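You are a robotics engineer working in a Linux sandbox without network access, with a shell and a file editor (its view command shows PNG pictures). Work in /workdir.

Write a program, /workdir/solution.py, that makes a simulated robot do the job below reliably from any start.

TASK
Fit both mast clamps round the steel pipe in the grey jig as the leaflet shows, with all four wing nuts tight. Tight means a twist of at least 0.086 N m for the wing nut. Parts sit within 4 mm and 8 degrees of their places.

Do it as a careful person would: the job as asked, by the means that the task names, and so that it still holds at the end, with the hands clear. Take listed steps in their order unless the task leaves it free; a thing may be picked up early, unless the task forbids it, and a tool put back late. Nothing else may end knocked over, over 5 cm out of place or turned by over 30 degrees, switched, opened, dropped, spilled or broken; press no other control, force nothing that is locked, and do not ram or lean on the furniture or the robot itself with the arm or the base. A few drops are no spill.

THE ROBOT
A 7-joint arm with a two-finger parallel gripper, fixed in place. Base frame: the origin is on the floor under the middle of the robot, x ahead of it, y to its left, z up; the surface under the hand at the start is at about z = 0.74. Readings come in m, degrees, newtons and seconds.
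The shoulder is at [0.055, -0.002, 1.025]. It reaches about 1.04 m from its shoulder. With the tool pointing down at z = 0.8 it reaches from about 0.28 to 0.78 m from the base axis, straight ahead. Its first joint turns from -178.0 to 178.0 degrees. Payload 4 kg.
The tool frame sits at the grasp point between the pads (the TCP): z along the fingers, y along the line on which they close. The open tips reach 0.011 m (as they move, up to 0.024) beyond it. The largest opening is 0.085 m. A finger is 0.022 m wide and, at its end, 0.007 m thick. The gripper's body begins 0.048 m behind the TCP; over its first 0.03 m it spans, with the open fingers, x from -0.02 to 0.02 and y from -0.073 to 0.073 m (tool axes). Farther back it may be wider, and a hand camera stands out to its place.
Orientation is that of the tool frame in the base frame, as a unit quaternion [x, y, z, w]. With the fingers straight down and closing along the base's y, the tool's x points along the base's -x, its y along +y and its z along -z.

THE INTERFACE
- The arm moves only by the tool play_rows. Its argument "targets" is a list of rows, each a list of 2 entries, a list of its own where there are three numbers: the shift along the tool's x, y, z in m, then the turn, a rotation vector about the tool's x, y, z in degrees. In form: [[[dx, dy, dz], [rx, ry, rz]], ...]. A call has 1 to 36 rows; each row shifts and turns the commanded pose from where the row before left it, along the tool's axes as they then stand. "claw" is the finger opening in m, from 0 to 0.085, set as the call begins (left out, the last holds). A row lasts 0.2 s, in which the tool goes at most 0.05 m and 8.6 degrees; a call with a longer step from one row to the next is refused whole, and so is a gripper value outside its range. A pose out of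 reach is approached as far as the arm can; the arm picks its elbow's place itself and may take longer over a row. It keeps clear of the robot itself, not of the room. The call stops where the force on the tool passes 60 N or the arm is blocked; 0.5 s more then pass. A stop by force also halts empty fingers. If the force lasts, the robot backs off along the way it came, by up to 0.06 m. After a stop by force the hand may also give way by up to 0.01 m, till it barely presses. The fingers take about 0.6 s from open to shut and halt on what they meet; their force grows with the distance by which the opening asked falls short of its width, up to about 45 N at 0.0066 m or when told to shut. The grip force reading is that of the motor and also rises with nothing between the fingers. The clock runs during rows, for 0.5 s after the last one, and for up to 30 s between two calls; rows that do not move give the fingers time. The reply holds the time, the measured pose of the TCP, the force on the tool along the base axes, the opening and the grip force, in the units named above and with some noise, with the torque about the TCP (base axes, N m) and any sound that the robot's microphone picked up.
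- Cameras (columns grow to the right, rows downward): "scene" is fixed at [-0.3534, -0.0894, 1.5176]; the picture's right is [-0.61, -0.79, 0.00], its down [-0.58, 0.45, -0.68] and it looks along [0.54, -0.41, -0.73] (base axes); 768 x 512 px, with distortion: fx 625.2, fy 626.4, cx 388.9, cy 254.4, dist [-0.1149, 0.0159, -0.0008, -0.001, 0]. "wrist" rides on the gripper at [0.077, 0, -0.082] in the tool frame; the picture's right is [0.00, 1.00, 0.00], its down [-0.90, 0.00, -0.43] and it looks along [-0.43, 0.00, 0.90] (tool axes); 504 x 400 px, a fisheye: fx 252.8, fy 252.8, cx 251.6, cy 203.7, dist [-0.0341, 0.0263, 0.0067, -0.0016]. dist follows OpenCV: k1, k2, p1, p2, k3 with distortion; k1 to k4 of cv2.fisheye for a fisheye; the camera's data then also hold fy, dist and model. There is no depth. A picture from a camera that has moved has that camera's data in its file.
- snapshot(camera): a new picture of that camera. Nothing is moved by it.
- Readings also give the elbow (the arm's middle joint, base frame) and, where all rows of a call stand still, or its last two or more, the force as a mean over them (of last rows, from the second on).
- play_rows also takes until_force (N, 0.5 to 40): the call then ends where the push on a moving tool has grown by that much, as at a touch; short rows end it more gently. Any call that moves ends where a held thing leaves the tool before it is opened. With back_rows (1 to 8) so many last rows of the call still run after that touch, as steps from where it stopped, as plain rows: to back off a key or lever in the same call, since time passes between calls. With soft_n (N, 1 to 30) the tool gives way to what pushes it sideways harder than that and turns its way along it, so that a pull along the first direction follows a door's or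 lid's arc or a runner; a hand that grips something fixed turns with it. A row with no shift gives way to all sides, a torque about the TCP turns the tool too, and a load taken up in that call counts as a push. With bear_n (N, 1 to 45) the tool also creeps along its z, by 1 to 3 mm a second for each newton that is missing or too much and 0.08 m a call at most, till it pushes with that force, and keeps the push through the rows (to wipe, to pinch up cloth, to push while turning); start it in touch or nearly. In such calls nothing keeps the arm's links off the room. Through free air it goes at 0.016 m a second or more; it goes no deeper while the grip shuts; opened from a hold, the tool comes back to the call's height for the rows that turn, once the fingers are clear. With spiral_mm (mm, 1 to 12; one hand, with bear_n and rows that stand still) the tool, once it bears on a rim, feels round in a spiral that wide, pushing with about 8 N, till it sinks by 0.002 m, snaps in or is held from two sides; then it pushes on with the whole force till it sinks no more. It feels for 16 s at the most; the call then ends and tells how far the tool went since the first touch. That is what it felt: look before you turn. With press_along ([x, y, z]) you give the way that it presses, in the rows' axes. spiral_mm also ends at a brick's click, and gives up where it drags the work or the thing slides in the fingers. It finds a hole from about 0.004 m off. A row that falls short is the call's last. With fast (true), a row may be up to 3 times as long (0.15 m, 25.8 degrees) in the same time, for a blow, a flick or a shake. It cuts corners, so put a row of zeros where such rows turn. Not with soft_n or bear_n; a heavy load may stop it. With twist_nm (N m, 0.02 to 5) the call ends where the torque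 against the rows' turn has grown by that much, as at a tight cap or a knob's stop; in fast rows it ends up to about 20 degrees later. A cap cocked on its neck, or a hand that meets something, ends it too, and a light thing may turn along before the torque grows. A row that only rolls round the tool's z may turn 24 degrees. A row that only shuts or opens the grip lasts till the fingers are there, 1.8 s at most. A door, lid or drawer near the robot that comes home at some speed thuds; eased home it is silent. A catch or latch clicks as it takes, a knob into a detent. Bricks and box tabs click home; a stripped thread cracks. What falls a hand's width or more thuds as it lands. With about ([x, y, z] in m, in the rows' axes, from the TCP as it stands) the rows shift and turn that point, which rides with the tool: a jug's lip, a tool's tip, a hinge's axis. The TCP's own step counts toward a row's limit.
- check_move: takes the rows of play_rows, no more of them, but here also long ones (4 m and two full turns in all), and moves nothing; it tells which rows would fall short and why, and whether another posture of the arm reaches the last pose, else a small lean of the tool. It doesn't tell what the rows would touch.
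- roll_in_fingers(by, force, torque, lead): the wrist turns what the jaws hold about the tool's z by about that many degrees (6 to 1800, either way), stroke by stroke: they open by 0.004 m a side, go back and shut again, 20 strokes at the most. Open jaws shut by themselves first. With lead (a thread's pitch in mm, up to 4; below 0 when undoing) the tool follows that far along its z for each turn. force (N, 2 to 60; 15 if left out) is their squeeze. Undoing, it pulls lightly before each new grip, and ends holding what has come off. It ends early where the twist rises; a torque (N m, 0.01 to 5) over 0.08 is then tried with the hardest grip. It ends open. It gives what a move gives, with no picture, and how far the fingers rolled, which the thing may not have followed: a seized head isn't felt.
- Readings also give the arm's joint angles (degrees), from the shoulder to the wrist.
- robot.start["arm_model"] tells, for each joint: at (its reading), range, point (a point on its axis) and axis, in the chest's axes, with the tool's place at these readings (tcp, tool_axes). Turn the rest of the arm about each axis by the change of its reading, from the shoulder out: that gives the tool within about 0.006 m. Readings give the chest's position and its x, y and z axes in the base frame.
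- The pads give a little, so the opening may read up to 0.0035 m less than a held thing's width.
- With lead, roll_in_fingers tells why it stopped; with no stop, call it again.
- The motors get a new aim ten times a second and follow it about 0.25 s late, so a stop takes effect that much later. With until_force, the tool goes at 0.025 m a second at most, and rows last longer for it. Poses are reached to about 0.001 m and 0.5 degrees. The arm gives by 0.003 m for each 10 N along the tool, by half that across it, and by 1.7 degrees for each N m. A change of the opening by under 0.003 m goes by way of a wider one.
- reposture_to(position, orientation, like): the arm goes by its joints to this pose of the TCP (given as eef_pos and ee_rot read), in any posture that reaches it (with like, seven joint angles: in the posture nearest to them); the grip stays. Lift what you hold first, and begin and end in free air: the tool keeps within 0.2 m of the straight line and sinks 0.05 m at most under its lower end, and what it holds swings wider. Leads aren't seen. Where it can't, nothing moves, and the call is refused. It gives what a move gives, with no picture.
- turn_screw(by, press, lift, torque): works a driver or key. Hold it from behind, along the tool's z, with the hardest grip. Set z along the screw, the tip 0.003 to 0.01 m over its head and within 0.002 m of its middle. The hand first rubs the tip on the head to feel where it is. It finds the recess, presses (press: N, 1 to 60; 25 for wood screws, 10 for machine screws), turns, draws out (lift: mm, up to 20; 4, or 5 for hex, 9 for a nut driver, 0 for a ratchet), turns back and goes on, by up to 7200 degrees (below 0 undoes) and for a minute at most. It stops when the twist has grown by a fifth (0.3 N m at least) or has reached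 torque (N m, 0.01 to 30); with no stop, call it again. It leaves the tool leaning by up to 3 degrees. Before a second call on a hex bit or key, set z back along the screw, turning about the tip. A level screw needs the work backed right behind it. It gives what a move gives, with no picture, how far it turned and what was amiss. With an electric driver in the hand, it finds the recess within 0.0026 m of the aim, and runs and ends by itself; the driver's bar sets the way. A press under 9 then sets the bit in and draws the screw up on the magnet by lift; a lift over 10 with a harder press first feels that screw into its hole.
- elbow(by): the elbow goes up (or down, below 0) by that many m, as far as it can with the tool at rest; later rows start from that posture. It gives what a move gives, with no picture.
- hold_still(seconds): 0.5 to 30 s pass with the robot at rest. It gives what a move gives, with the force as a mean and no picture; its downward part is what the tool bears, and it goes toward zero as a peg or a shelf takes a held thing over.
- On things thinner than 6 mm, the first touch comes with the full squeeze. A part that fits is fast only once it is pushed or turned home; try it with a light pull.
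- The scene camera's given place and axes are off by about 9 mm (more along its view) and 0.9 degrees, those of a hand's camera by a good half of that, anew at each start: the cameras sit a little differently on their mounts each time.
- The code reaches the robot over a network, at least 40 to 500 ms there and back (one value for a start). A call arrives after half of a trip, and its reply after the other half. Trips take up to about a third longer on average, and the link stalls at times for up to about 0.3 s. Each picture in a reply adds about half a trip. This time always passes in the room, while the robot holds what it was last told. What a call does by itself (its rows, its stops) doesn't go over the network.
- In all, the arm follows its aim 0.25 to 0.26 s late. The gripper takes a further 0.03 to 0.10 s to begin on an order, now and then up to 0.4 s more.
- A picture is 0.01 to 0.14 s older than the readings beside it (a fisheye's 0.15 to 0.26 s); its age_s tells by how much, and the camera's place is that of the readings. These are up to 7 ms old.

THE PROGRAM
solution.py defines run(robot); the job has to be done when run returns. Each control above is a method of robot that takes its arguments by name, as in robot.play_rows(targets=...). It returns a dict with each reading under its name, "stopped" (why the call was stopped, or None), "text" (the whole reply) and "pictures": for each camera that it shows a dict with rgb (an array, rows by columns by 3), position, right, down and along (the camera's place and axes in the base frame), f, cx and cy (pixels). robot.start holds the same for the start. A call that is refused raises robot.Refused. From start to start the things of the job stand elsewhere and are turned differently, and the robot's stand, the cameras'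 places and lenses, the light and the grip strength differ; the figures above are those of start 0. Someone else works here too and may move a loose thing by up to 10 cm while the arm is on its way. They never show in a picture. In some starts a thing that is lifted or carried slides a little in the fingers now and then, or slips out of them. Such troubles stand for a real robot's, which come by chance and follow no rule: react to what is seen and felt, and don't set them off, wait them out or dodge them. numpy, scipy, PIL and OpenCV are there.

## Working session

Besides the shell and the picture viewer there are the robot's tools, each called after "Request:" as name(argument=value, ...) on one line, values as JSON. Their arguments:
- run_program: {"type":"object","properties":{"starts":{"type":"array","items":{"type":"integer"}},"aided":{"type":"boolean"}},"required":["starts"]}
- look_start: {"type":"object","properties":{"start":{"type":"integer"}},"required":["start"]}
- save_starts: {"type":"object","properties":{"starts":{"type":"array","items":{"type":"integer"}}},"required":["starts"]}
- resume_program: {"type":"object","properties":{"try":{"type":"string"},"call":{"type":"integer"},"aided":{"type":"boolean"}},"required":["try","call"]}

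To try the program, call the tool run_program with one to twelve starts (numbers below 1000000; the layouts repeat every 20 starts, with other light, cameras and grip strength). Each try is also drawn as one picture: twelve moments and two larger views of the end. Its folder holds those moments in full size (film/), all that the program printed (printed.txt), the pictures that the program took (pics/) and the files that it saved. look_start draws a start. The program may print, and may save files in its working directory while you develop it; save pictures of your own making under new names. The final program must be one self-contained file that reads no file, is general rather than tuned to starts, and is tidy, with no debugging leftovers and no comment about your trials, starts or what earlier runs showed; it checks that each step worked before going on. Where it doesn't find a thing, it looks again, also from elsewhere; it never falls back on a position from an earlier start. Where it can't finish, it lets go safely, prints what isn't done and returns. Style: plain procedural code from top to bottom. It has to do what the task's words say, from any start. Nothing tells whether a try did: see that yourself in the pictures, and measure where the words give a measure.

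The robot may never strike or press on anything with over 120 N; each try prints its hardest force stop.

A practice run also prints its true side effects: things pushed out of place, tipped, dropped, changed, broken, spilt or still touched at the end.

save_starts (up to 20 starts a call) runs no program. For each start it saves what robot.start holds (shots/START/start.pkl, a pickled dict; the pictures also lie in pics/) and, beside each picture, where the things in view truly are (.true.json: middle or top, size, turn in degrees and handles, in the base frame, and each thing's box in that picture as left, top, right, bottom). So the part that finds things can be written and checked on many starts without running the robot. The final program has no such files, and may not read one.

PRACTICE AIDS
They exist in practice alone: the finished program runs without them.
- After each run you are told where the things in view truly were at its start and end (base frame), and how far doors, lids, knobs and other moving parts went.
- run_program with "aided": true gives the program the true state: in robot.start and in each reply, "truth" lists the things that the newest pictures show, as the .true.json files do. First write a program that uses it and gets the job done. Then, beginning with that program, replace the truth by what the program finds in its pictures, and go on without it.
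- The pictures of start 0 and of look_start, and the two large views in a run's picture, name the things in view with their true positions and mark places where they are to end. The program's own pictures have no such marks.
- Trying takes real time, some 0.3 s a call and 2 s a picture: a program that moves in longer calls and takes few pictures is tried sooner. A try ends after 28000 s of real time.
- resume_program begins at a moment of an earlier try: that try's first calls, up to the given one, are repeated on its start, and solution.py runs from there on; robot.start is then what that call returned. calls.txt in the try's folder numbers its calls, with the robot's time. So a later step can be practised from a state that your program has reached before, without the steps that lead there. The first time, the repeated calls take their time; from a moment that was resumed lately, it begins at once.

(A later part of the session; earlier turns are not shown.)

```bash
cd /workdir && cat src/a_motion.py src/b_shapes.py
```

```text
"""Fits two mast clamps round a steel pipe in a jig: U-bolts, pipe, saddles, wing nuts."""
from itertools import product
from types import SimpleNamespace

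import cv2
import numpy as np
from scipy import ndimage, optimize
from scipy.spatial import ConvexHull, KDTree
from scipy.spatial.transform import Rotation

X, Y, UP = np.eye(3)

# What the program knows: the robot, its last reply, its commanded pose and the things found.
S = SimpleNamespace()


class Setback(Exception):
    """A step did not work out; it may be tried again."""


# ---------------------------------------------------------------- geometry

def unit(v):
    return v / (np.linalg.norm(v, axis=-1, keepdims=True) + 1e-12)


def heading(degrees):
    return np.array([np.cos(np.radians(degrees)), np.sin(np.radians(degrees)), 0.0])


def bearing(v):
    return np.degrees(np.arctan2(v[1], v[0]))


def wrap(degrees, period=360):
    return (degrees + period / 2) % period - period / 2


def spin(vector):
    """The rotation matrix of a rotation vector in degrees."""
    return Rotation.from_rotvec(np.radians(vector)).as_matrix()


def turn_between(R0, R1):
    """The rotation vector in degrees, in the axes of R0, that leads to R1."""
    return np.degrees(Rotation.from_matrix(R0.T @ R1).as_rotvec())


def turn_onto(a, b):
    """The shortest rotation vector in degrees from one direction to another."""
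    return unit(np.cross(a, b) + 1e-9 * X) * np.degrees(np.arccos(np.clip(a @ b, -1, 1)))


def inside(hull, points):
    """How far points lie inside a convex outline on the floor, given by the equations of its sides."""
    return -(points[..., :2] @ hull[:, :2].T + hull[:, 2]).max(-1)


def pointing_down(yaw, lean=0.0, toward=0.0):
    """Tool axes with x heading to yaw, the back of the hand then leaning toward a heading."""
    R = np.column_stack([heading(yaw), heading(yaw - 90), -UP])
    return spin(lean * heading(toward + 90)) @ R


# ---------------------------------------------------------------- the arm

def learn_arm(start):
    S.arm, S.chest = start["arm_model"], np.array(start["chest position"])
    point = np.array(S.arm["point"])
    S.shoulder = S.chest + [point[0][0], point[0][1], point[1][2]]
    S.upper_arm = np.linalg.norm(point[3] - point[1])
    S.forearm = np.linalg.norm(point[5] - point[3])
    S.hand_length = np.linalg.norm(S.arm["tcp"] - point[5])


def azimuth(p):
    return bearing(p - S.shoulder)


def radius(p):
    return np.linalg.norm((p - S.shoulder)[:2])


def forward(joints):
    """The pose of the tool at these joint angles."""
    p, R = np.array(S.arm["tcp"]), np.array(S.arm["tool_axes"]).T
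    for point, axis, angle in list(zip(S.arm["point"], S.arm["axis"], joints - np.array(S.arm["at"])))[::-1]:
        turn = spin(angle * np.array(axis))
        p, R = point + turn @ (p - point), turn @ R
    return S.chest + p, R


def posture(p, R):
    """The joint angles that reach a pose with the elbow up. The last three are the wrist's swing, bend and twist."""
    wrist = p - S.hand_length * R[:, 2] - S.shoulder
    stretch, out = np.linalg.norm(wrist), heading(bearing(wrist))
    rise = np.arcsin(wrist[2] / stretch)
    upper, lower = (np.arccos(min(1, max(-1, (stretch ** 2 + a ** 2 - b ** 2) / (2 * stretch * a))))
                    for a, b in ((S.upper_arm, S.forearm), (S.forearm, S.upper_arm)))
    x, y, z = (np.cos(rise - lower) * out + np.sin(rise - lower) * UP) @ R
    inward = (np.sin(rise - lower) * out - np.cos(rise - lower) * UP) @ R[:, 2]
    sideways = out[1] * R[0, 2] - out[0] * R[1, 2]
    sign = -1 if inward < -0.4 * np.hypot(x, y) else 1
    return np.degrees([np.arctan2(out[1], out[0]), np.pi / 2 - rise - upper, 0, upper + lower,
                       np.arctan2(sign * sideways, sign * inward), sign * np.arccos(z), np.arctan2(sign * y, sign * x)])


def twist_at(p, R):
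    return posture(p, R)[6]


def reachable(p, R):
    *_, elbow, _, bend, twist = posture(p, R)
    return 15 < elbow < 141 and -75 < bend < 112 and abs(twist) < (168 if bend > 20 else 135) and radius(p) > 0.28


def well_bent(joints):
    """Whether the wrist is so far from straight that a move from or to here cannot flip it over."""
    return joints[5] > 18 and abs(joints[4]) < 80


def with_twist(p, R, twist):
    """The tool axes R rolled so that the last joint reads this twist."""
    return R @ spin((twist_at(p, R) - twist) * UP)


def drawn_in(p, R):
    """The place p, moved along the arm's radius if that is needed to reach it."""
    out = heading(azimuth(p))
    for shift in sorted(np.arange(-0.3, 0.3, 0.005), key=abs):
        if reachable(p + shift * out, with_twist(p + shift * out, R, 0)):
            return p + shift * out
    return p


def measured():
    return np.array(S.reply["eef_pos"]), Rotation.from_quat(S.reply["ee_rot"]).as_matrix()


def joints_now():
    return np.array(S.reply["joint angles"])


def follow(poses, **options):
    """Leads the tool through these poses. Returns why it was stopped, or None."""
    for first in range(0, len(poses), 36):
        rows = []
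        for p, R in poses[first:first + 36]:
            rows.append([(S.R.T @ (p - S.p)).tolist(), turn_between(S.R, R).tolist()])
            S.p, S.R = p, R
        S.reply = S.robot.play_rows(targets=rows, **options)
        note("rows", len(rows), options)
        p, R = measured()
        if S.reply["stopped"] or "out of reach" in S.reply["text"]:
            S.p, S.R = p, R
            return S.reply["stopped"] or "fell short"
        if np.linalg.norm(p - S.p) > 0.012 or np.linalg.norm(turn_between(R, S.R)) > 4:
            return "fell short"
    return None


def must(stopped, unless=None):
    if stopped and not (unless and unless in stopped):
        raise Setback("a move was stopped: " + stopped)


def eased(count):
    """Fractions of a way, in about count even steps with a gentler first and last one."""
    steps = np.ones(max(1, int(np.ceil(count))))
    if len(steps) > 1:
        steps = np.r_[0.4, steps, 0.4]
    return np.cumsum(steps) / steps.sum()


def line(p0, R0, p1, R1, step=0.04):
    turn = turn_between(R0, R1)
    count = max(np.linalg.norm(p1 - p0) / step, np.linalg.norm(turn) / 8)
    return [(p0 + t * (p1 - p0), R0 @ spin(t * turn)) for t in eased(count)]


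def unrolled(p, z):
    """Tool axes along z with x pointing away from the robot."""
    x = unit(np.cross(z, heading(azimuth(p) + 90)))
    return np.column_stack([x, np.cross(z, x), z])


def arc(p0, R0, p1, R1):
    """Poses round the robot from one pose to another that keep the last joint in its range."""
    def winding(p, R):
        twist = twist_at(p, R)
        return twist + wrap(-turn_between(unrolled(p, R[:, 2]), R)[2] - twist)

    roll0, roll1 = winding(p0, R0), winding(p1, R1)
    if R0 is S.R:
        joints = joints_now()
        roll0 += 360 * round((joints[6] + joints[4] * np.cos(np.radians(joints[5])) - roll0) / 360)
    swing = wrap(azimuth(p1) - azimuth(p0))

    def pose(t):
        p = S.shoulder + (radius(p0) + t * (radius(p1) - radius(p0))) * heading(azimuth(p0) + t * swing)
        p[2] = p0[2] + t * (p1[2] - p0[2])
        z = spin(t * swing * UP) @ unit((1 - t) * R0[:, 2] + t * spin(-swing * UP) @ R1[:, 2])
        return p, unrolled(p, z) @ spin(-(roll0 + t * (roll1 - roll0)) * UP)

    fine = [pose(t) for t in np.linspace(0, 1, 21)]
    cost = np.cumsum([0] + [max(np.linalg.norm(b[0] - a[0]) / 0.042, np.linalg.norm(turn_between(a[1], b[1])) / 7.6) + 1e-9
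                            for a, b in zip(fine, fine[1:])])
    return [pose(np.interp(t * cost[-1], cost, np.linspace(0, 1, 21))) for t in eased(cost[-1])]


def move(p, R=None, step=0.04, **options):
    """Goes in a straight line."""
    return follow(line(S.p, S.R, p, S.R if R is None else R, step), **options)


def rest(rows=2, **options):
    return follow([(S.p, S.R)] * rows, **options)


def settle(p, R, within=0.0008):
    """Goes to a pose close by and takes out what the readings show to be missing."""
    must(follow(line(S.p, S.R, p, R) + [(p, R)]))
    for gain in (0.7, 0.5, 0.4):
        at, axes = measured()
        if np.linalg.norm((p - at) * [1, 1, 0.7]) < within and np.linalg.norm(turn_between(axes, R)) < 0.7:
            return
        pose = (S.p + gain * (p - at), S.R @ spin(gain * turn_between(axes, R)))
        must(follow(line(S.p, S.R, *pose) + [pose]))


def roll(degrees, feed=0.0, about=np.zeros(3), before=0, step=22.5, **options):
    """Rolls the tool round its z, through the point about, feeding it along z."""
    count = max(1, int(np.ceil(abs(degrees) / step)))
    poses = []
    for t in np.arange(1, count + 1) / count:
        R = S.R @ spin(t * degrees * UP)
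        poses.append((S.p + S.R @ (about + t * feed * UP) - R @ about, R))
    return follow([(S.p, S.R)] * before + poses, **options)


def mean_force():
    """The force on the tool at rest."""
    must(rest(3))
    text = S.reply["text"]
    if "mean force: [" not in text:
        return np.array(S.reply["ft_force"])
    return np.array(text.split("mean force: [")[1].split("]")[0].split(","), float)


def reposture(joints):
    """Goes to a posture by the joints, in pieces that keep the tool near a straight line."""
    pieces = int(np.abs(joints - joints_now()).max() / 55) + 1
    for like in np.linspace(joints_now(), joints, pieces + 1)[1:]:
        p, R = forward(like)
        S.reply = S.robot.reposture_to(position=p.tolist(), orientation=Rotation.from_matrix(R).as_quat().tolist(),
                                       like=like.tolist())
        S.p, S.R = measured()
        note("reposture", like.round())
        must(S.reply["stopped"])


def raise_elbow():
    """Undoes the drift of the elbow. With the upper arm near upright, that takes a move by the joints."""
    _, shoulder, swivel = joints_now()[:3]
    if abs(swivel) > 20 and shoulder > 12:
        S.reply = S.robot.elbow(by=0.3)
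        note("elbow")
    elif abs(swivel) > 35 and S.p[2] > S.table + 0.15 and reachable(S.p, S.R):
        reposture(posture(S.p, S.R))


# ---------------------------------------------------------------- shapes
# A thing has a kind, a place p and axes R. Its shape is a table of edge samples for finding it
# in pictures: point, tangent, the normals of the two faces that meet there, and a rod's radius.

PLATE_TOP, POST_TOP, POST_X = 0.011, 0.066, 0.052
LEG_Y, ROD, BOLT_LENGTH, BOLT_TIPS = 0.0285, 0.0039, 0.0763, 0.0877
PIPE_RADIUS, PIPE_AXIS = 0.024, 0.044
SADDLE_HEIGHT, SADDLE_TOP, HOLE = 0.024, 0.079, 0.0045
HUB_TOP = 0.0095
TRAY_FLOOR, TRAY_RIM, RAIL_TOP = 0.004, 0.013, 0.014
TRAY_HALF = {"tray": (0.1055, 0.1), "pipe tray": (0.1078, 0.102)}
LEAFLET_FOOT, LEAFLET_RIDGE = np.array([0, -0.093, 0.0]), np.array([0, 0.05, 0.265])


def samples(points, tangents, face_a, face_b, rod=0.0):
    points = np.asarray(points, float)
    columns = [np.broadcast_to(np.asarray(v, float), points.shape) for v in (points, unit(tangents), face_a, face_b)]
    return np.hstack(columns + [np.full((len(points), 1), rod)])


def edge(a, b, face_a, face_b, spacing, rod=0.0):
    a, b = np.array(a, float), np.array(b, float)
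    count = max(1, round(np.linalg.norm(b - a) / spacing))
    return samples(a + ((np.arange(count) + 0.5) / count)[:, None] * (b - a), b - a, face_a, face_b, rod)


def circle(centre, size, count, u=X, v=Y, hole=False):
    """The rim of a disc whose face looks along u x v, or that of a hole."""
    angle = 2 * np.pi * (np.arange(count)[:, None] + 0.5) / count
    out, face = np.cos(angle) * u + np.sin(angle) * v, np.cross(u, v)
    return samples(centre + size * out, np.cross(face, out), face, -face if hole else out)


def rod_sides(a, b, size, spacing):
    return np.vstack([edge(a, b, 0, 0, spacing, side * size) for side in (1, -1)])


def rectangle(centre, half_x, half_y, spacing, face=UP, cut=0.0):
    """The rim of a block's upper or lower face, without the last bit at the corners."""
    sides = ((X, half_x, Y, half_y), (-X, half_x, Y, half_y), (Y, half_y, X, half_x), (-Y, half_y, X, half_x))
    return np.vstack([edge(centre + out * far - along * (half - cut), centre + out * far + along * (half - cut),
                           face, out, spacing) for out, far, along, half in sides])


def jig_edges():
    """Origin on the table under its middle, x along the pipe."""
    return np.vstack([rectangle(PLATE_TOP * UP, 0.11, 0.055, 0.006, cut=0.002),
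                      rectangle(0 * UP, 0.11, 0.055, 0.012, -UP, cut=0.002)])


def tray_edges(half_x, half_y):
    """Origin on the table under its middle. Its outline is the rim on the far sides and the foot on the near ones."""
    rim = rectangle(0.011 * UP, half_x + 0.0005, half_y + 0.0005, 0.006, cut=0.012)
    foot = rectangle(0.003 * UP, half_x - 0.001, half_y - 0.001, 0.006, cut=0.012)
    rim[:, 6:9] = rim[:, 9:12] = 0.3 * UP - rim[:, 9:12]
    foot[:, 6:9] = foot[:, 9:12] = foot[:, 9:12] - 0.3 * UP
    return np.vstack([rim, foot])


def leaflet_edges():
    """Origin on the table under its middle, y away from the robot."""
    corners = LEAFLET_FOOT + np.array([[-0.21], [0.21]]) * X
    rise = LEAFLET_RIDGE - LEAFLET_FOOT
    return np.vstack([edge(*corners, UP, -Y, 0.01)] + [edge(c, c + 0.8 * rise, UP, -Y, 0.01) for c in corners])


def bolt_line(count):
    """Points on the centre line of a U-bolt's bend, with their tangents."""
    angle = np.pi * (np.arange(count)[:, None] + 0.5) / count
    out = np.cos(angle) * Y - np.sin(angle) * UP
    return (LEG_Y + ROD - BOLT_LENGTH) * UP + LEG_Y * out, np.cross(X, out)


def bolt_edges():
    """Origin between its tips, y across the legs, z out of the tips."""
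    parts = [samples(*bolt_line(22), 0, 0, side * ROD) for side in (1, -1)]
    for tip in (LEG_Y * Y, -LEG_Y * Y):
        parts += [rod_sides(tip, tip + (LEG_Y + ROD - BOLT_LENGTH) * UP, ROD, 0.004), circle(tip, 0.0036, 12)]
    return np.vstack(parts)


def pipe_ends():
    return np.vstack([circle(0.09 * X, PIPE_RADIUS, 36, Y, UP), circle(-0.09 * X, PIPE_RADIUS, 36, UP, Y)])


def pipe_edges():
    """Origin in its middle, x along it."""
    return np.vstack([rod_sides(-0.09 * X, 0.09 * X, PIPE_RADIUS, 0.006), pipe_ends()])


def saddle_edges():
    """Origin in the middle of its top, x along it."""
    parts = []
    wall = np.array([[-41, -2], [-41, -16], [-31, -24], [-20, -24], [-12, -15], [0, -12],
                     [12, -15], [20, -24], [31, -24], [41, -16], [41, -2]]) / 1000
    for side in (1, -1):
        parts += [edge([-0.04, side * 0.014, -0.0005], [0.04, side * 0.014, -0.0005], UP, side * Y, 0.003),
                  edge([side * 0.041, -0.012, 0], [side * 0.041, 0.012, 0], UP, -UP, 0.002),
                  circle(side * LEG_Y * X, HOLE, 16, hole=True)]
        corners = np.insert(wall, 1, side * 0.014, axis=1)
        parts += [edge(a, b, side * Y - 0.2 * UP, side * Y - 0.2 * UP, 0.004) for a, b in zip(corners, corners[1:])]
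    return np.vstack(parts)


def nut_edges():
    """Origin in the middle of its foot, x along the wings."""
    foot = circle(0 * UP, 0.008, 20, Y, X)
    foot[:, 11] = 0.15
    parts = [circle(HUB_TOP * UP, 0.004, 20, hole=True), circle(HUB_TOP * UP, 0.0064, 20), foot]
    lobe = np.array([[7.5, 10.5], [11, 16.5], [14, 18.7], [17, 17.8], [19, 14], [15.5, 6.5], [8.5, 3]]) / 1000
    for end, side in product((1, -1), repeat=2):
        corners = np.insert(lobe * [end, 1], 1, side * 0.0015, axis=1)
        for a, b in zip(corners, corners[1:]):
            parts.append(edge(a, b, unit(np.cross(b - a, end * Y)), side * Y, 0.0022))
        parts.append(edge([end * 0.0188, 0, 0.015], [end * 0.0188, side * 0.0012, 0.015], UP, end * X, 0.001))
    return np.vstack(parts)


EDGES = {"jig": jig_edges(), "bolt": bolt_edges(), "pipe": pipe_edges(), "saddle": saddle_edges(), "nut": nut_edges(),
         "leaflet": leaflet_edges(),
         **{kind: tray_edges(*half) for kind, half in TRAY_HALF.items()}}


def block(low, high, spacing):
    """Points on the faces of a block."""
    axes = [np.linspace(a, b, int(np.ceil(abs(b - a) / spacing)) + 1) for a, b in zip(low, high)]
    points = np.array(list(product(*axes)))
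    return points[((points == low) | (points == high)).any(1)]


def tube(middles, tangents, size, count):
    """Points round a centre line that lies in the plane of y and z."""
    angle = 2 * np.pi * np.arange(count)[:, None, None] / count
    return (middles + size * (np.cos(angle) * X + np.sin(angle) * np.cross(X, tangents))).reshape(-1, 3)


def solids():
    """For each kind of thing, points on its surface."""
    posts = [block((x * POST_X - 0.0083, y * 0.026, PLATE_TOP), (x * POST_X + 0.0083, y * 0.0415, POST_TOP), 0.004)
             for x, y in product((1, -1), repeat=2)]
    legs = [y * LEG_Y * Y - depth * UP for y in (1, -1) for depth in np.linspace(0, 0.044, 13)]
    saddle = block((-0.041, -0.014, -SADDLE_HEIGHT), (0.041, 0.014, 0), 0.004)
    arch = np.interp(abs(saddle[:, 0]), [0, 0.012, 0.02, 0.031, 0.041], [-0.012, -0.015, -0.025, -0.025, -0.016])
    wings = block((-0.019, -0.0015, 0.003), (0.019, 0.0015, 0.019), 0.003)
    wings = wings[(abs(wings[:, 0]) > 0.006 + 0.6 * (wings[:, 2] - 0.01)) & (abs(wings[:, 0]) < 0.008 + wings[:, 2])]
    hub = [circle(z * UP, size, 16)[:, :3] for z, size in ((0, 0.008), (0.005, 0.0072), (HUB_TOP, 0.0064))]
    slope = np.linspace(LEAFLET_FOOT, LEAFLET_RIDGE, 30) + np.linspace(-0.21, 0.21, 43)[:, None, None] * X
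    shapes = {"jig": [block((-0.11, -0.055, 0), (0.11, 0.055, PLATE_TOP), 0.006)] + posts,
              "bolt": [tube(*bolt_line(24), ROD, 8), tube(np.array(legs), UP, ROD, 8)],
              "pipe": [circle(x * X, PIPE_RADIUS, 30, Y, UP)[:, :3] for x in np.linspace(-0.09, 0.09, 37)],
              "saddle": [saddle[saddle[:, 2] >= arch]], "nut": [wings] + hub, "leaflet": [slope.reshape(-1, 3)]}
    for kind, (x, y) in TRAY_HALF.items():
        shapes[kind] = [rectangle(z * UP, x - inset, y - inset, 0.003)[:, :3]
                        for z, inset in product((0.007, TRAY_RIM), (0, 0.003))]
        shapes[kind].append(block((-x, -y, TRAY_FLOOR), (x, y, TRAY_FLOOR), 0.008))
    shapes["pipe tray"] += [block((-0.095, y - 0.002, RAIL_TOP), (0.095, y + 0.002, RAIL_TOP), 0.004) for y in (0.0225, 0.0655)]
    return {kind: np.vstack(parts) for kind, parts in shapes.items()}


SOLID = solids()


def thing(kind, p, R):
    return SimpleNamespace(kind=kind, p=np.array(p, float), R=R, score=0.0, place=None, rank=0, snags=[])


def copy_of(item):
    return thing(item.kind, item.p, item.R)


def body(item):
    return item.p + SOLID[item.kind] @ item.R.T


def finger_tip(opening):
    """How far the finger tips reach beyond the TCP."""
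    return 0.011 + np.sqrt(0.05715 ** 2 - (opening / 2 - 0.0052) ** 2) - 0.0433


def hand_boxes(opening):
    """The hand as boxes in the tool's axes, each as its lowest and highest corner. The fingers come first."""
    tip, y = finger_tip(opening), opening / 2
    finger = np.array([[[-0.011, y, tip - 0.016], [0.011, y + 0.0075, tip]],
                       [[-0.011, y, tip - 0.030], [0.011, y + 0.016, tip - 0.016]],
                       [[-0.014, y, tip - 0.040], [0.014, y + 0.025, tip - 0.030]],
                       [[-0.020, y - 0.004, tip - 0.062], [0.020, y + 0.033, tip - 0.040]],
                       [[-0.020, 0.005, -0.100], [0.020, max(0.066, y + 0.032), tip - 0.062]]])
    other = np.sort(finger * [1, -1, 1], axis=1)
    body = [[[-0.038, -0.043, -0.160], [0.038, 0.043, -0.064]],
            [[0.030, -0.020, -0.112], [0.098, 0.020, -0.066]],
            [[-0.065, -0.048, -0.200], [0.085, 0.048, -0.105]],
            [[-0.050, -0.050, -0.360], [0.050, 0.050, -0.200]]]
    return np.concatenate([np.stack([finger, other], axis=1).reshape(-1, 2, 3), body])
```

```bash
cd /workdir && cat src/c_vision.py src/d_find.py
```

```text
# ---------------------------------------------------------------- pictures

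def make_view(picture, reply):
    """A wrist picture with its colour measures and the pose of the tool that took it."""
    view = SimpleNamespace(lens=picture, opening=reply["opening"], tcp=np.array(reply["eef_pos"]),
                           tool=Rotation.from_quat(reply["ee_rot"]).as_matrix())
    u, _, v = np.linalg.svd(np.column_stack([picture["right"], picture["down"], picture["along"]]))
    view.axes = u @ v
    red, green, blue = np.log(picture["rgb"].astype(np.float32) + 10).transpose(2, 0, 1)
    view.colour = np.dstack([(red + green + blue) / 3, red - green, green - blue])
    return with_slopes(view)


def with_slopes(view):
    view.slopes = {}
    for blur in (1.0, 2.0):
        smooth = cv2.GaussianBlur(view.colour * CHANNEL_WEIGHT, (0, 0), blur) * blur / 8
        dx, dy = cv2.Sobel(smooth, -1, 1, 0), cv2.Sobel(smooth, -1, 0, 1)
        view.slopes[blur] = np.dstack([(dx * dx).sum(2), (dx * dy).sum(2), (dy * dy).sum(2)])
    return view


CHANNEL_WEIGHT = np.array([0.7, 1.0, 1.4], np.float32)


def mask_hand(view):
    """Marks the pixels that show the room: inside the lens's circle and not covered by the hand."""
    height, width = view.colour.shape[:2]
    hidden = np.zeros((height, width), np.uint8)
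    grid = np.array(list(product(np.linspace(0, 1, 4), repeat=3)))
    for low, high in hand_boxes(view.opening)[:11]:
        corners = project(view, view.tcp + (low + grid * (high - low)) @ view.tool.T)
        cv2.fillConvexPoly(hidden, cv2.convexHull(np.round(corners).astype(np.int32)), 1)
    margin = 3 if S.calibrated else 31
    view.free = 1 - cv2.dilate(hidden, np.ones((margin, margin), np.uint8))
    rows, columns = np.mgrid[:height, :width]
    view.free[np.hypot(columns - view.lens["cx"], rows - view.lens["cy"]) > 1.12 * view.lens["f"]] = 0
    view.free[:2], view.free[-2:], view.free[:, :2], view.free[:, -2:] = 0, 0, 0, 0
    return view


def covered(view, items):
    """The pixels that these things cover."""
    mask = np.zeros(view.free.shape, np.uint8)
    for item in items:
        points = body(item)
        size = {"leaflet": 0.009, "jig": 0.006}.get(item.kind, 0.004)
        sizes = np.ceil(size * view.lens["f"] / np.linalg.norm(points - eye(view), axis=1))
        for pixel, size in zip(np.round(project(view, points)).astype(int).tolist(), sizes.astype(int).tolist()):
            cv2.circle(mask, pixel, size, 1, -1)
    return mask


def without(view, items):
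    """The view with these things masked."""
    return SimpleNamespace(**{**vars(view), "free": view.free * (1 - covered(view, items))})


def look():
    """Takes a wrist picture with the arm at rest."""
    must(rest(1))
    shot = S.robot.snapshot(camera="wrist")
    keep(shot)
    view = mask_hand(make_view(shot["pictures"]["wrist"], S.reply))
    return without(view, [carried(S.held)]) if S.held else view


def eye(view):
    return view.tcp + view.axes @ S.mount[:3]


def project(view, points):
    x, y, z = np.moveaxis((points - eye(view)) @ (view.axes @ Rotation.from_rotvec(S.mount[3:]).as_matrix()), -1, 0)
    off_axis = np.hypot(x, y) + 1e-12
    angle = np.minimum(np.arctan2(off_axis, z), 1.4)
    scale = angle * np.polyval([*view.lens["dist"][::-1], 1], angle ** 2) / off_axis
    return np.stack([view.lens["cx"] + view.lens["f"] * scale * x, view.lens["cy"] + view.lens["fy"] * scale * y], -1)


def pick_pixels(image, pixels, mode=cv2.INTER_LINEAR):
    grid = pixels.astype(np.float32).reshape(-1, pixels.shape[-2], 2)
    return cv2.remap(image, grid, None, mode).reshape(pixels.shape[:-1] + image.shape[2:])


def outline(view, item, edges):
    """The edge points of a thing that show in a view (in its own axes), their pixels and normals there."""
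    to_eye = (eye(view) - item.p) @ item.R - edges[:, :3]
    sideways, rod = np.cross(edges[:, 3:6], to_eye), edges[:, 12:]
    sine = np.clip(rod / (np.linalg.norm(sideways, axis=1, keepdims=True) + 1e-9), -1, 1)
    sideways, to_eye = unit(sideways), unit(to_eye)
    points = edges[:, :3] + rod * (np.sqrt(1 - sine ** 2) * sideways + sine * np.cross(sideways, edges[:, 3:6]))
    shows = np.maximum((edges[:, 6:9] * to_eye).sum(1), (edges[:, 9:12] * to_eye).sum(1)) >= 0
    shows &= np.abs((edges[:, 3:6] * to_eye).sum(1)) < 0.93
    points, tangents = points[shows], edges[shows, 3:6]
    pixels = project(view, item.p + points @ item.R.T)
    along = unit(project(view, item.p + (points + 1e-4 * tangents) @ item.R.T) - pixels)
    return points, pixels, along[:, ::-1] * [1, -1]


def edge_match(view, pixels, normals, blur):
    """For each pixel: how well an edge with this normal is there (0 to 1), and whether it can be seen."""
    xx, xy, yy = np.moveaxis(pick_pixels(view.slopes[blur], pixels), -1, 0)
    nx, ny = normals.T
    across = np.maximum(xx * nx * nx + 2 * xy * nx * ny + yy * ny * ny, 0)
    seen = pick_pixels(view.free, pixels, cv2.INTER_NEAREST)
    return seen * np.tanh(np.sqrt(across) / 0.07) * (across / (xx + yy + 1e-9)) ** 2, seen


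def agreement(views, item, shifts=np.zeros((1, 3)), blur=1.0, edges=None):
    """How well a thing's edges show in the views (0 to 1), for each of several shifts of it."""
    total, count = np.zeros(len(shifts)), np.zeros(len(shifts))
    for view in views:
        points, _, normals = outline(view, item, EDGES[item.kind] if edges is None else edges)
        match, seen = edge_match(view, project(view, item.p + points @ item.R.T + shifts[:, None]), normals, blur)
        total += match.sum(1)
        count += np.maximum(seen.sum(1), 0.5 * len(points) / len(views))
    return total / count


def edge_offsets(view, pixels, normals, reach):
    """How far along each normal the nearest strong edge lies, in pixels, and how much to trust it."""
    steps = np.arange(-reach - 2, reach + 2.1, 0.5)
    profile = pick_pixels(view.colour, pixels[:, None] + steps[:, None] * normals[:, None], cv2.INTER_CUBIC)
    slope = np.linalg.norm(ndimage.gaussian_filter1d(profile * CHANNEL_WEIGHT, 1.2, axis=1, order=1), axis=2) * 2
    peak = (slope >= np.roll(slope, 1, 1)) & (slope >= np.roll(slope, -1, 1)) & (np.abs(steps) <= reach)
    merit = peak * np.tanh(slope / 0.12) * np.exp(-(steps / reach) ** 2)
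    row, best = np.arange(len(pixels)), np.clip(merit.argmax(1), 1, len(steps) - 2)
    before, at, after = slope[row, best - 1], slope[row, best], slope[row, best + 1]
    offset = steps[best] + 0.25 * np.clip((after - before) / (2 * at - before - after + 1e-9), -1, 1)
    found = pixels + offset[:, None] * normals
    return offset, (merit[row, best] > 0) * edge_match(view, found, normals, 1.0)[0]


def fit_edges(views, item, freedom, reaches=(4, 3, 2, 1.5, 1.5), edges=None, mount=None):
    """Moves a thing so that its edges lie on those in the views. Each row of freedom is a way it may
    move, as large as is likely: a shift in m and a turn in degrees. With mount, the camera may move too."""
    edges = EDGES[item.kind] if edges is None else edges
    p, R, mount0, ways = item.p, item.R, S.mount, len(freedom)

    def apply(x):
        change = x[:ways] @ freedom
        item.p, item.R = p + change[:3], spin(change[3:]) @ R
        if mount is not None:
            S.mount = mount0 + x[ways:] * mount

    x = np.zeros(ways + (0 if mount is None else 6))
    for reach in reaches:
        pairs = []
        for view in views:
            points, pixels, normals = outline(view, item, edges)
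            offset, trust = edge_offsets(view, pixels, normals, reach)
            pairs.append((view, points, normals, pixels + offset[:, None] * normals, trust))
        trust = np.concatenate([pair[4] for pair in pairs])

        def misses(x):
            apply(x)
            return np.concatenate([((project(view, item.p + points @ item.R.T) - found) * normals).sum(1)
                                   for view, points, normals, found, _ in pairs])

        miss = misses(x)
        slope = np.column_stack([(misses(x + 0.01 * way) - miss) / 0.01 for way in np.eye(len(x))])
        step = np.zeros(len(x))
        for _ in range(5):
            weight = trust / (1 + ((miss + slope @ step) / (0.35 * reach)) ** 2)
            step = -np.linalg.solve(slope.T * weight @ slope + np.eye(len(x)), slope.T * weight @ miss + x)
        x = x + step
        apply(x)
    item.score = agreement(views, item, edges=edges)[0]
    return item


def loose(across=0.01, up=0.0, yaw=5.0, tilt=0.0):
    """The freedom of a thing that lies somewhere."""
    sizes = np.array([across, across, up, tilt, tilt, yaw])
    return np.diag(sizes)[sizes > 0]


# ---------------------------------------------------------------- finding things

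# For each kind: its colour, the map's cell size, the turn after which it looks the same, the least score to believe.
LOOKS = {"jig": ("grey", 0.005, 180, 0.4), "leaflet": ("grey", 0.008, 360, 0.3),
         "tray": ("red", 0.005, 180, 0.3), "pipe tray": ("red", 0.005, 180, 0.3),
         "pipe": ("grey", 0.004, 180, 0.3), "bolt": ("brass", 0.002, 360, 0.35),
         "saddle": ("brass", 0.003, 180, 0.35), "nut": ("brass", 0.002, 180, 0.2)}
# The ways a part can rest, the usual one first, and how many of them a fall may end in.
RESTS = {"bolt": [spin(90 * Y), spin(90 * Y) @ spin(180 * UP)],
         "saddle": [spin(turn) for turn in (0 * X, 180 * X, 90 * X, -90 * X, 90 * Y, -90 * Y)],
         "nut": [spin(turn * X) for turn in (0, 90, -90, 123, -123, 180)]}
FALLS = {"saddle": 4, "nut": 6}


def learn_wood(views):
    colours = np.vstack([view.colour[view.free > 0] for view in views])
    S.wood = np.median(colours[(colours[:, 2] > 0.15) & (colours[:, 1] > 0) & (colours[:, 1] < 0.45)], axis=0)


def stuff(view, name):
    """How much each pixel looks like brass, red, grey, cloth or bare wood (0 to 1)."""
    _, red, yellow = np.moveaxis(cv2.GaussianBlur(view.colour, (0, 0), 0.8) - S.wood, -1, 0)
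    cloth = (red < -0.5) | (yellow < -0.6)
    measure = {"brass": (yellow + 0.33 * np.maximum(red, 0) - 0.05) / 0.15 - 9 * cloth, "red": (red - 0.2) / 0.15,
               "grey": -(red + yellow + 0.2) / 0.15 - 99 * cloth, "cloth": 1.0 * cloth,
               "wood": (0.2 - np.hypot(red, yellow)) / 0.05}[name]
    image = np.clip(measure, 0, 1).astype(np.float32)
    if name == "red":
        for patch in cv2.findContours((image > 0.5).astype(np.uint8), cv2.RETR_EXTERNAL, cv2.CHAIN_APPROX_SIMPLE)[0]:
            cv2.fillConvexPoly(image, cv2.convexHull(patch), 1)
    return image


def table_grid(centre, half, cell, z):
    steps = np.arange(-half, half + cell / 2, cell)
    x, y = np.meshgrid(centre[0] + steps, centre[1] + steps)
    return np.dstack([x, y, np.full_like(x, z)])


def mosaic(views, images, grid):
    """The images merged into one map from above; also where anything of it was seen."""
    total, weights = 0, 1e-9
    for view, image in zip(views, images):
        pixels, ray = project(view, grid), eye(view) - grid
        weight = pick_pixels(view.free, pixels, cv2.INTER_NEAREST) * (ray[..., 2] / (ray ** 2).sum(-1)) ** 4
        total, weights = total + weight * pick_pixels(image, pixels), weights + weight
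    return (total / weights).astype(np.float32), weights > 1e-3


def leaflet_pattern(yaw, cell):
    """A pattern that answers to the leaflet's foot: pale behind it, but not before it or beside it."""
    x, y, _ = np.moveaxis((table_grid((0, 0), 0.3, cell, 0) @ spin(yaw * UP)) - LEAFLET_FOOT, -1, 0)
    x, behind = abs(x), (y > 0) & (y < 0.05)
    parts = ((x < 0.21) & behind, 1), ((x < 0.21) & (y < 0) & (y > -0.03), -1), ((x > 0.22) & (x < 0.27) & behind, -1)
    return sum(sign * part / part.sum() for part, sign in parts).astype(np.float32)


def footprint(points, cell):
    """A pattern that answers to a patch of this shape with nothing like it round about."""
    ring = 3
    half = int(np.abs(points[:, :2]).max() / cell) + ring + 2
    patch = np.zeros((2 * half + 1, 2 * half + 1), np.uint8)
    patch[tuple(np.round(points[:, 1::-1] / cell).astype(int).T + half)] = 1
    patch = cv2.morphologyEx(patch, cv2.MORPH_CLOSE, np.ones((3, 3), np.uint8))
    around = cv2.dilate(patch, np.ones((2 * ring + 1, 2 * ring + 1), np.uint8)) - patch
    return (patch / patch.sum() - around / around.sum()).astype(np.float32)


def ground(points):
    """The height of what the trays and the jig's plate offer to stand on under these points."""
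    height = np.full(len(points), S.table)
    for item in S.things:
        x, y, _ = np.abs((points - item.p) @ item.R).T
        if item.kind in TRAY_HALF:
            height[(x < TRAY_HALF[item.kind][0]) & (y < TRAY_HALF[item.kind][1])] = S.table + TRAY_FLOOR
        if item.kind == "jig":
            height[(x < 0.11) & (y < 0.055)] = S.table + PLATE_TOP
    return height


def guesses(views, images, kind, lie, centre, half, count):
    """The likeliest poses of a thing that lies this way, judged by its colour alone."""
    _, cell, period, _ = LOOKS[kind]
    points = SOLID[kind] @ lie.T
    height = max(0, -points[:, 2].min())
    seen_at = {"bolt": 0.016, "pipe": 0.026, "saddle": 0.018, "nut": 0.011}.get(kind, 0.008)
    grid = table_grid(centre, half, cell, S.table + seen_at)
    plan, _ = mosaic(views, images, grid)
    yaws = np.arange(0, period, 6 if cell > 0.003 else 12)
    if kind == "leaflet":
        yaws = S.middle - 90 + np.arange(-48, 49, 4)
    patterns = [leaflet_pattern(yaw, cell) if kind == "leaflet" else footprint(points @ spin(yaw * UP).T, cell) for yaw in yaws]
    scores = np.array([cv2.filter2D(plan, -1, pattern, borderType=cv2.BORDER_CONSTANT) for pattern in patterns])
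    best = scores.max(0) * (np.linalg.norm((grid - S.shoulder)[..., :2], axis=2) < 1.05)
    peaks = np.argwhere((best == ndimage.maximum_filter(best, 11)) & (best > 0.12))
    found = []
    for row, column in sorted(peaks, key=lambda at: -best[tuple(at)])[:count]:
        p = grid[row, column].copy()
        p[2] = ground(p[None])[0] + height if kind in COUNTS else S.table
        found.append(thing(kind, p, spin(yaws[scores[:, row, column].argmax()] * UP) @ lie))
    return found


def sharpen(views, item):
    """From a rough pose of a thing to the one where its edges match best."""
    across, yaws, heights, freedom = {
        "leaflet": (np.arange(-0.04, 0.041, 0.005)[:, None] * X, (-3, 0, 3), [0], loose(0.02, 0, 4)),
        "nut": (None, range(-90, 90, 15), (0, 0.003), loose(0.004, 0.002, 10, 2 if item.R[2, 2] > 0.7 else 8)),
        "saddle": (None, (-6, 0, 6), (0, 0.005), loose(0.005, 0.005, 8, 8)),
        "bolt": (None, (-6, 0, 6), (0, 0.005, 0.01), loose(0.005, 0.004, 8, 2)),
        "pipe": (None, (0,), (0, 0.003), loose(0.008, 0.003, 6, 1))}.get(item.kind, (None, (0,), [0], loose(0.01, 0, 5)))
    steps = np.arange(-0.006, 0.0061, 0.002)
    if across is None:
        shifts = np.array(list(product(steps, steps, heights)))
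    else:
        shifts = np.vstack([(across + 3 * step * Y) @ item.R.T for step in steps])
    trials = []
    for yaw in yaws:
        trial = thing(item.kind, item.p, spin(yaw * UP) @ item.R)
        scores = agreement(views, trial, shifts, 2.0)
        trial.p, trial.score = trial.p + shifts[scores.argmax()], scores.max()
        trials.append(trial)
    reaches = (3, 2, 1.5, 1.5) if item.kind in ("nut", "bolt") else (8, 6, 4, 3, 2, 1.5)
    trials = [fit_edges(views, trial, freedom, reaches) for trial in sorted(trials, key=lambda t: -t.score)[:2]]
    best = max(trials, key=lambda t: t.score)
    if item.kind == "pipe":
        shifts = np.arange(-0.04, 0.0401, 0.001)[:, None] * best.R[:, 0]
        best.p = best.p + shifts[agreement(views, best, shifts, edges=pipe_ends()).argmax()]
        fit_edges(views, best, loose(0.002, 0.002, 2, 1), (2, 1.5, 1.5))
    return best


def fill(views, images, item):
    """How much of a thing's body shows its colour in the views."""
    pixels = [project(view, body(item)) for view in views]
    seen = np.array([pick_pixels(view.free, at, cv2.INTER_NEAREST) for view, at in zip(views, pixels)])
    return (seen * np.array([pick_pixels(image, at) for image, at in zip(images, pixels)])).sum() / (seen.sum() + 20)


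def best_views(views, p, count=3):
    """The views that show a place from nearest by."""
    def merit(view):
        around = p + 0.015 * np.array([X, -X, Y, -Y])
        return pick_pixels(view.free, project(view, around), cv2.INTER_NEAREST).mean() / np.linalg.norm(eye(view) - p)
    ranked = sorted(views, key=merit, reverse=True)[:count]
    return [view for view in ranked if merit(view) >= 0.6 * merit(ranked[0])]


def find(views, kind, count=1, centre=None, half=None, besides=(), fallen=False, hints=()):
    """Up to count things of a kind that the views show round a place, other than those besides."""
    colour, _, _, least = LOOKS[kind]
    if centre is None:
        centre, half = S.shoulder + 0.5 * heading(S.middle), 0.75
    for view in views:
        view.image = stuff(view, colour) * (1 - covered(view, besides))
    rough = [(hint, 1.0) for hint in hints]
    for index, lie in enumerate(RESTS.get(kind, [np.eye(3)])[:FALLS.get(kind, 1) if fallen else 1]):
        rough += [(guess, 0.88 if index else 1.0)
                  for guess in guesses(views, [view.image for view in views], kind, lie, centre, half, 2 * count + 2)]
    trials = []
    for guess, likelihood in rough:
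        near = best_views(views, guess.p, 4 if kind == "leaflet" else 3)
        item = sharpen(near, guess)
        item.merit = likelihood * item.score * np.sqrt(fill(near, [view.image for view in near], item))
        trials.append(item)
    found = []
    for item in sorted(trials, key=lambda t: -t.merit):
        apart = {"nut": 0.012, "bolt": 0.03, "saddle": 0.025}.get(kind, 0.1)
        if item.merit > least and all(np.linalg.norm(middle(item) - middle(other)) > apart for other in found):
            found.append(item)
    keep_trials(trials)
    return found[:count]


def tumbled(views, kind, centre, besides):
    """A brass part that lies near a place in no usual way, such as across the jig; in a list.
    Its shape is drawn onto the patch of its colour from many poses, and its edges decide among them."""
    brass = [stuff(view, "brass") > 0.5 for view in views]
    patches = [(image * without(view, besides).free).astype(np.uint8) for view, image in zip(views, brass)]
    space = np.vstack([table_grid(centre, 0.12, 0.003, S.table + z).reshape(-1, 3) for z in np.arange(0.005, 0.11, 0.003)])
    for view, patch in zip(views, patches):
        space = space[np.hstack([pick_pixels(patch, project(view, part), cv2.INTER_NEAREST)
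                                 for part in np.array_split(space, len(space) // 30000 + 1) if len(part)] + [[]]) > 0]
    if len(space) < 15:
        return []
    shape = SOLID[kind][::len(SOLID[kind]) // 150] - SOLID[kind].mean(0)
    size, tree = np.linalg.norm(shape, axis=1).max(), KDTree(space)
    centre = space[tree.query_ball_point(space[tree.query_ball_point(space, size, return_length=True).argmax()], 1.5 * size)].mean(0)
    targets = []
    for view, image, patch in zip(views, brass, patches):
        pixels = np.argwhere(patch)[:, ::-1]
        pixels = pixels[np.linalg.norm(pixels - project(view, centre), axis=1) < 330 * size / np.linalg.norm(centre - eye(view))]
        targets.append((view, ndimage.distance_transform_edt(~image & (view.free > 0)), pixels[::len(pixels) // 100 + 1]))

    def misses(x, R):
        points = centre + x[:3] / 1000 + shape @ (spin(x[3:]) @ R).T
        parts = []
        for view, distance, pixels in targets:
            at = project(view, points)
            parts += [ndimage.map_coordinates(distance, at.T[::-1], order=1, mode="nearest"), KDTree(at).query(pixels)[0]]
        return np.concatenate(parts)

    trials = []
    for R in Rotation.create_group("I").as_matrix():
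        fit = optimize.least_squares(misses, np.full(6, 0.1), args=(R,), loss="soft_l1", f_scale=4, x_scale=10, max_nfev=14)
        R = spin(fit.x[3:]) @ R
        trials.append((fit.cost, thing(kind, centre + fit.x[:3] / 1000 - R @ SOLID[kind].mean(0), R)))
    trials = [fit_edges(views, trial, loose(0.004, 0.004, 8, 8), (6, 4, 3, 2, 1.5, 1.5))
              for _, trial in sorted(trials, key=lambda t: t[0])[:20]]
    best = max(trials, key=lambda t: t.score)
    keep_trials(trials)
    return [best] if best.score > 0.55 else []


def middle(item):
    return body(item).mean(0)


def laid_flat(item):
    """The pose of a part, made exact if it all but rests flat on the table or in a tray."""
    if item.kind in RESTS:
        tilt = min((turn_onto(item.R @ lie[2], UP) for lie in RESTS[item.kind]), key=np.linalg.norm)
        centre = middle(item)
        flat = thing(item.kind, centre + spin(tilt) @ (item.p - centre), spin(tilt) @ item.R)
        floor = ground(body(flat))
        gap = body(flat)[:, 2].min() - floor.max()
        if np.linalg.norm(tilt) < (25 if item.kind == "nut" else 4) and np.ptp(floor) == 0 and gap < 0.003:
            return thing(item.kind, flat.p - gap * UP, flat.R)
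    return item


def find_trays(views, bolts):
    """Both trays; the one that the U-bolts lie in has its y pointing from their tips to their bends."""
    trays = find(views, "tray", 2)
    for index, tray in enumerate(trays):
        held = [bolt for bolt in bolts if np.linalg.norm(middle(bolt) - tray.p) < 0.12]
        trials = [thing("pipe tray" if held else "tray", tray.p, spin(yaw * UP) @ tray.R) for yaw in (0, 90, 180, 270)]
        if held:
            trials = [max(trials, key=lambda t: -t.R[:, 1] @ held[0].R[:, 2])]
        near = [in_red(view) for view in best_views(views, tray.p, 6)]
        trials = [fit_edges(near, trial, loose(0.005, 0, 2), (8, 6, 4, 3, 2, 1.5)) for trial in trials[:2]]
        trays[index] = max(trials, key=lambda t: t.score)
    return trays


def map_table(views):
    """Notes where the table is bare, with the distance to its edge or to cloth, and the space that cloth may fill.
    Walls may stand anywhere beyond the table and the robot's own place."""
    centre = S.shoulder + 0.5 * heading(S.middle)
    grid = table_grid(centre, 0.75, 0.01, S.table)
    wood, seen = mosaic(views, [np.maximum.reduce([stuff(view, name) for name in ("wood", "red", "brass")]) for view in views], grid)
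    clear = ndimage.distance_transform_edt(seen & (wood > 0.5)) * 0.01
    S.bare = np.dstack([grid, clear])[clear > 0.04]
    S.top = ConvexHull(S.bare[:, :2]).equations
    S.space = ConvexHull(np.vstack([S.bare[:, :2], circle(S.shoulder, 0.42, 12)[:, :2]])).equations
    images = [cv2.morphologyEx(stuff(view, "cloth"), cv2.MORPH_CLOSE, np.ones((15, 15), np.uint8)) for view in views]
    layers = []
    filled = np.ones(grid.shape[:2], bool)
    for z in np.arange(0.005, 0.13, 0.01):
        pixels = [project(view, grid + z * UP) for view in views]
        shown = np.array([pick_pixels(view.free, at, cv2.INTER_NEAREST) for view, at in zip(views, pixels)]) > 0
        cloth = np.array([pick_pixels(image, at) for image, at in zip(images, pixels)]) > 0.5
        filled = ndimage.binary_dilation(filled) & (cloth | ~shown).all(0) & shown.any(0)
        layers.append(grid[filled] + z * UP)
    S.cloth = np.insert(np.vstack(layers), 3, 0, axis=1)


def in_red(view):
    """The view with nothing in it but the outlines of what is red."""
    plain = SimpleNamespace(**vars(view))
    plain.colour = np.repeat(np.clip(view.colour[..., 1:2] - S.wood[1], 0.1, 0.45), 3, axis=2)
    return with_slopes(plain)
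```

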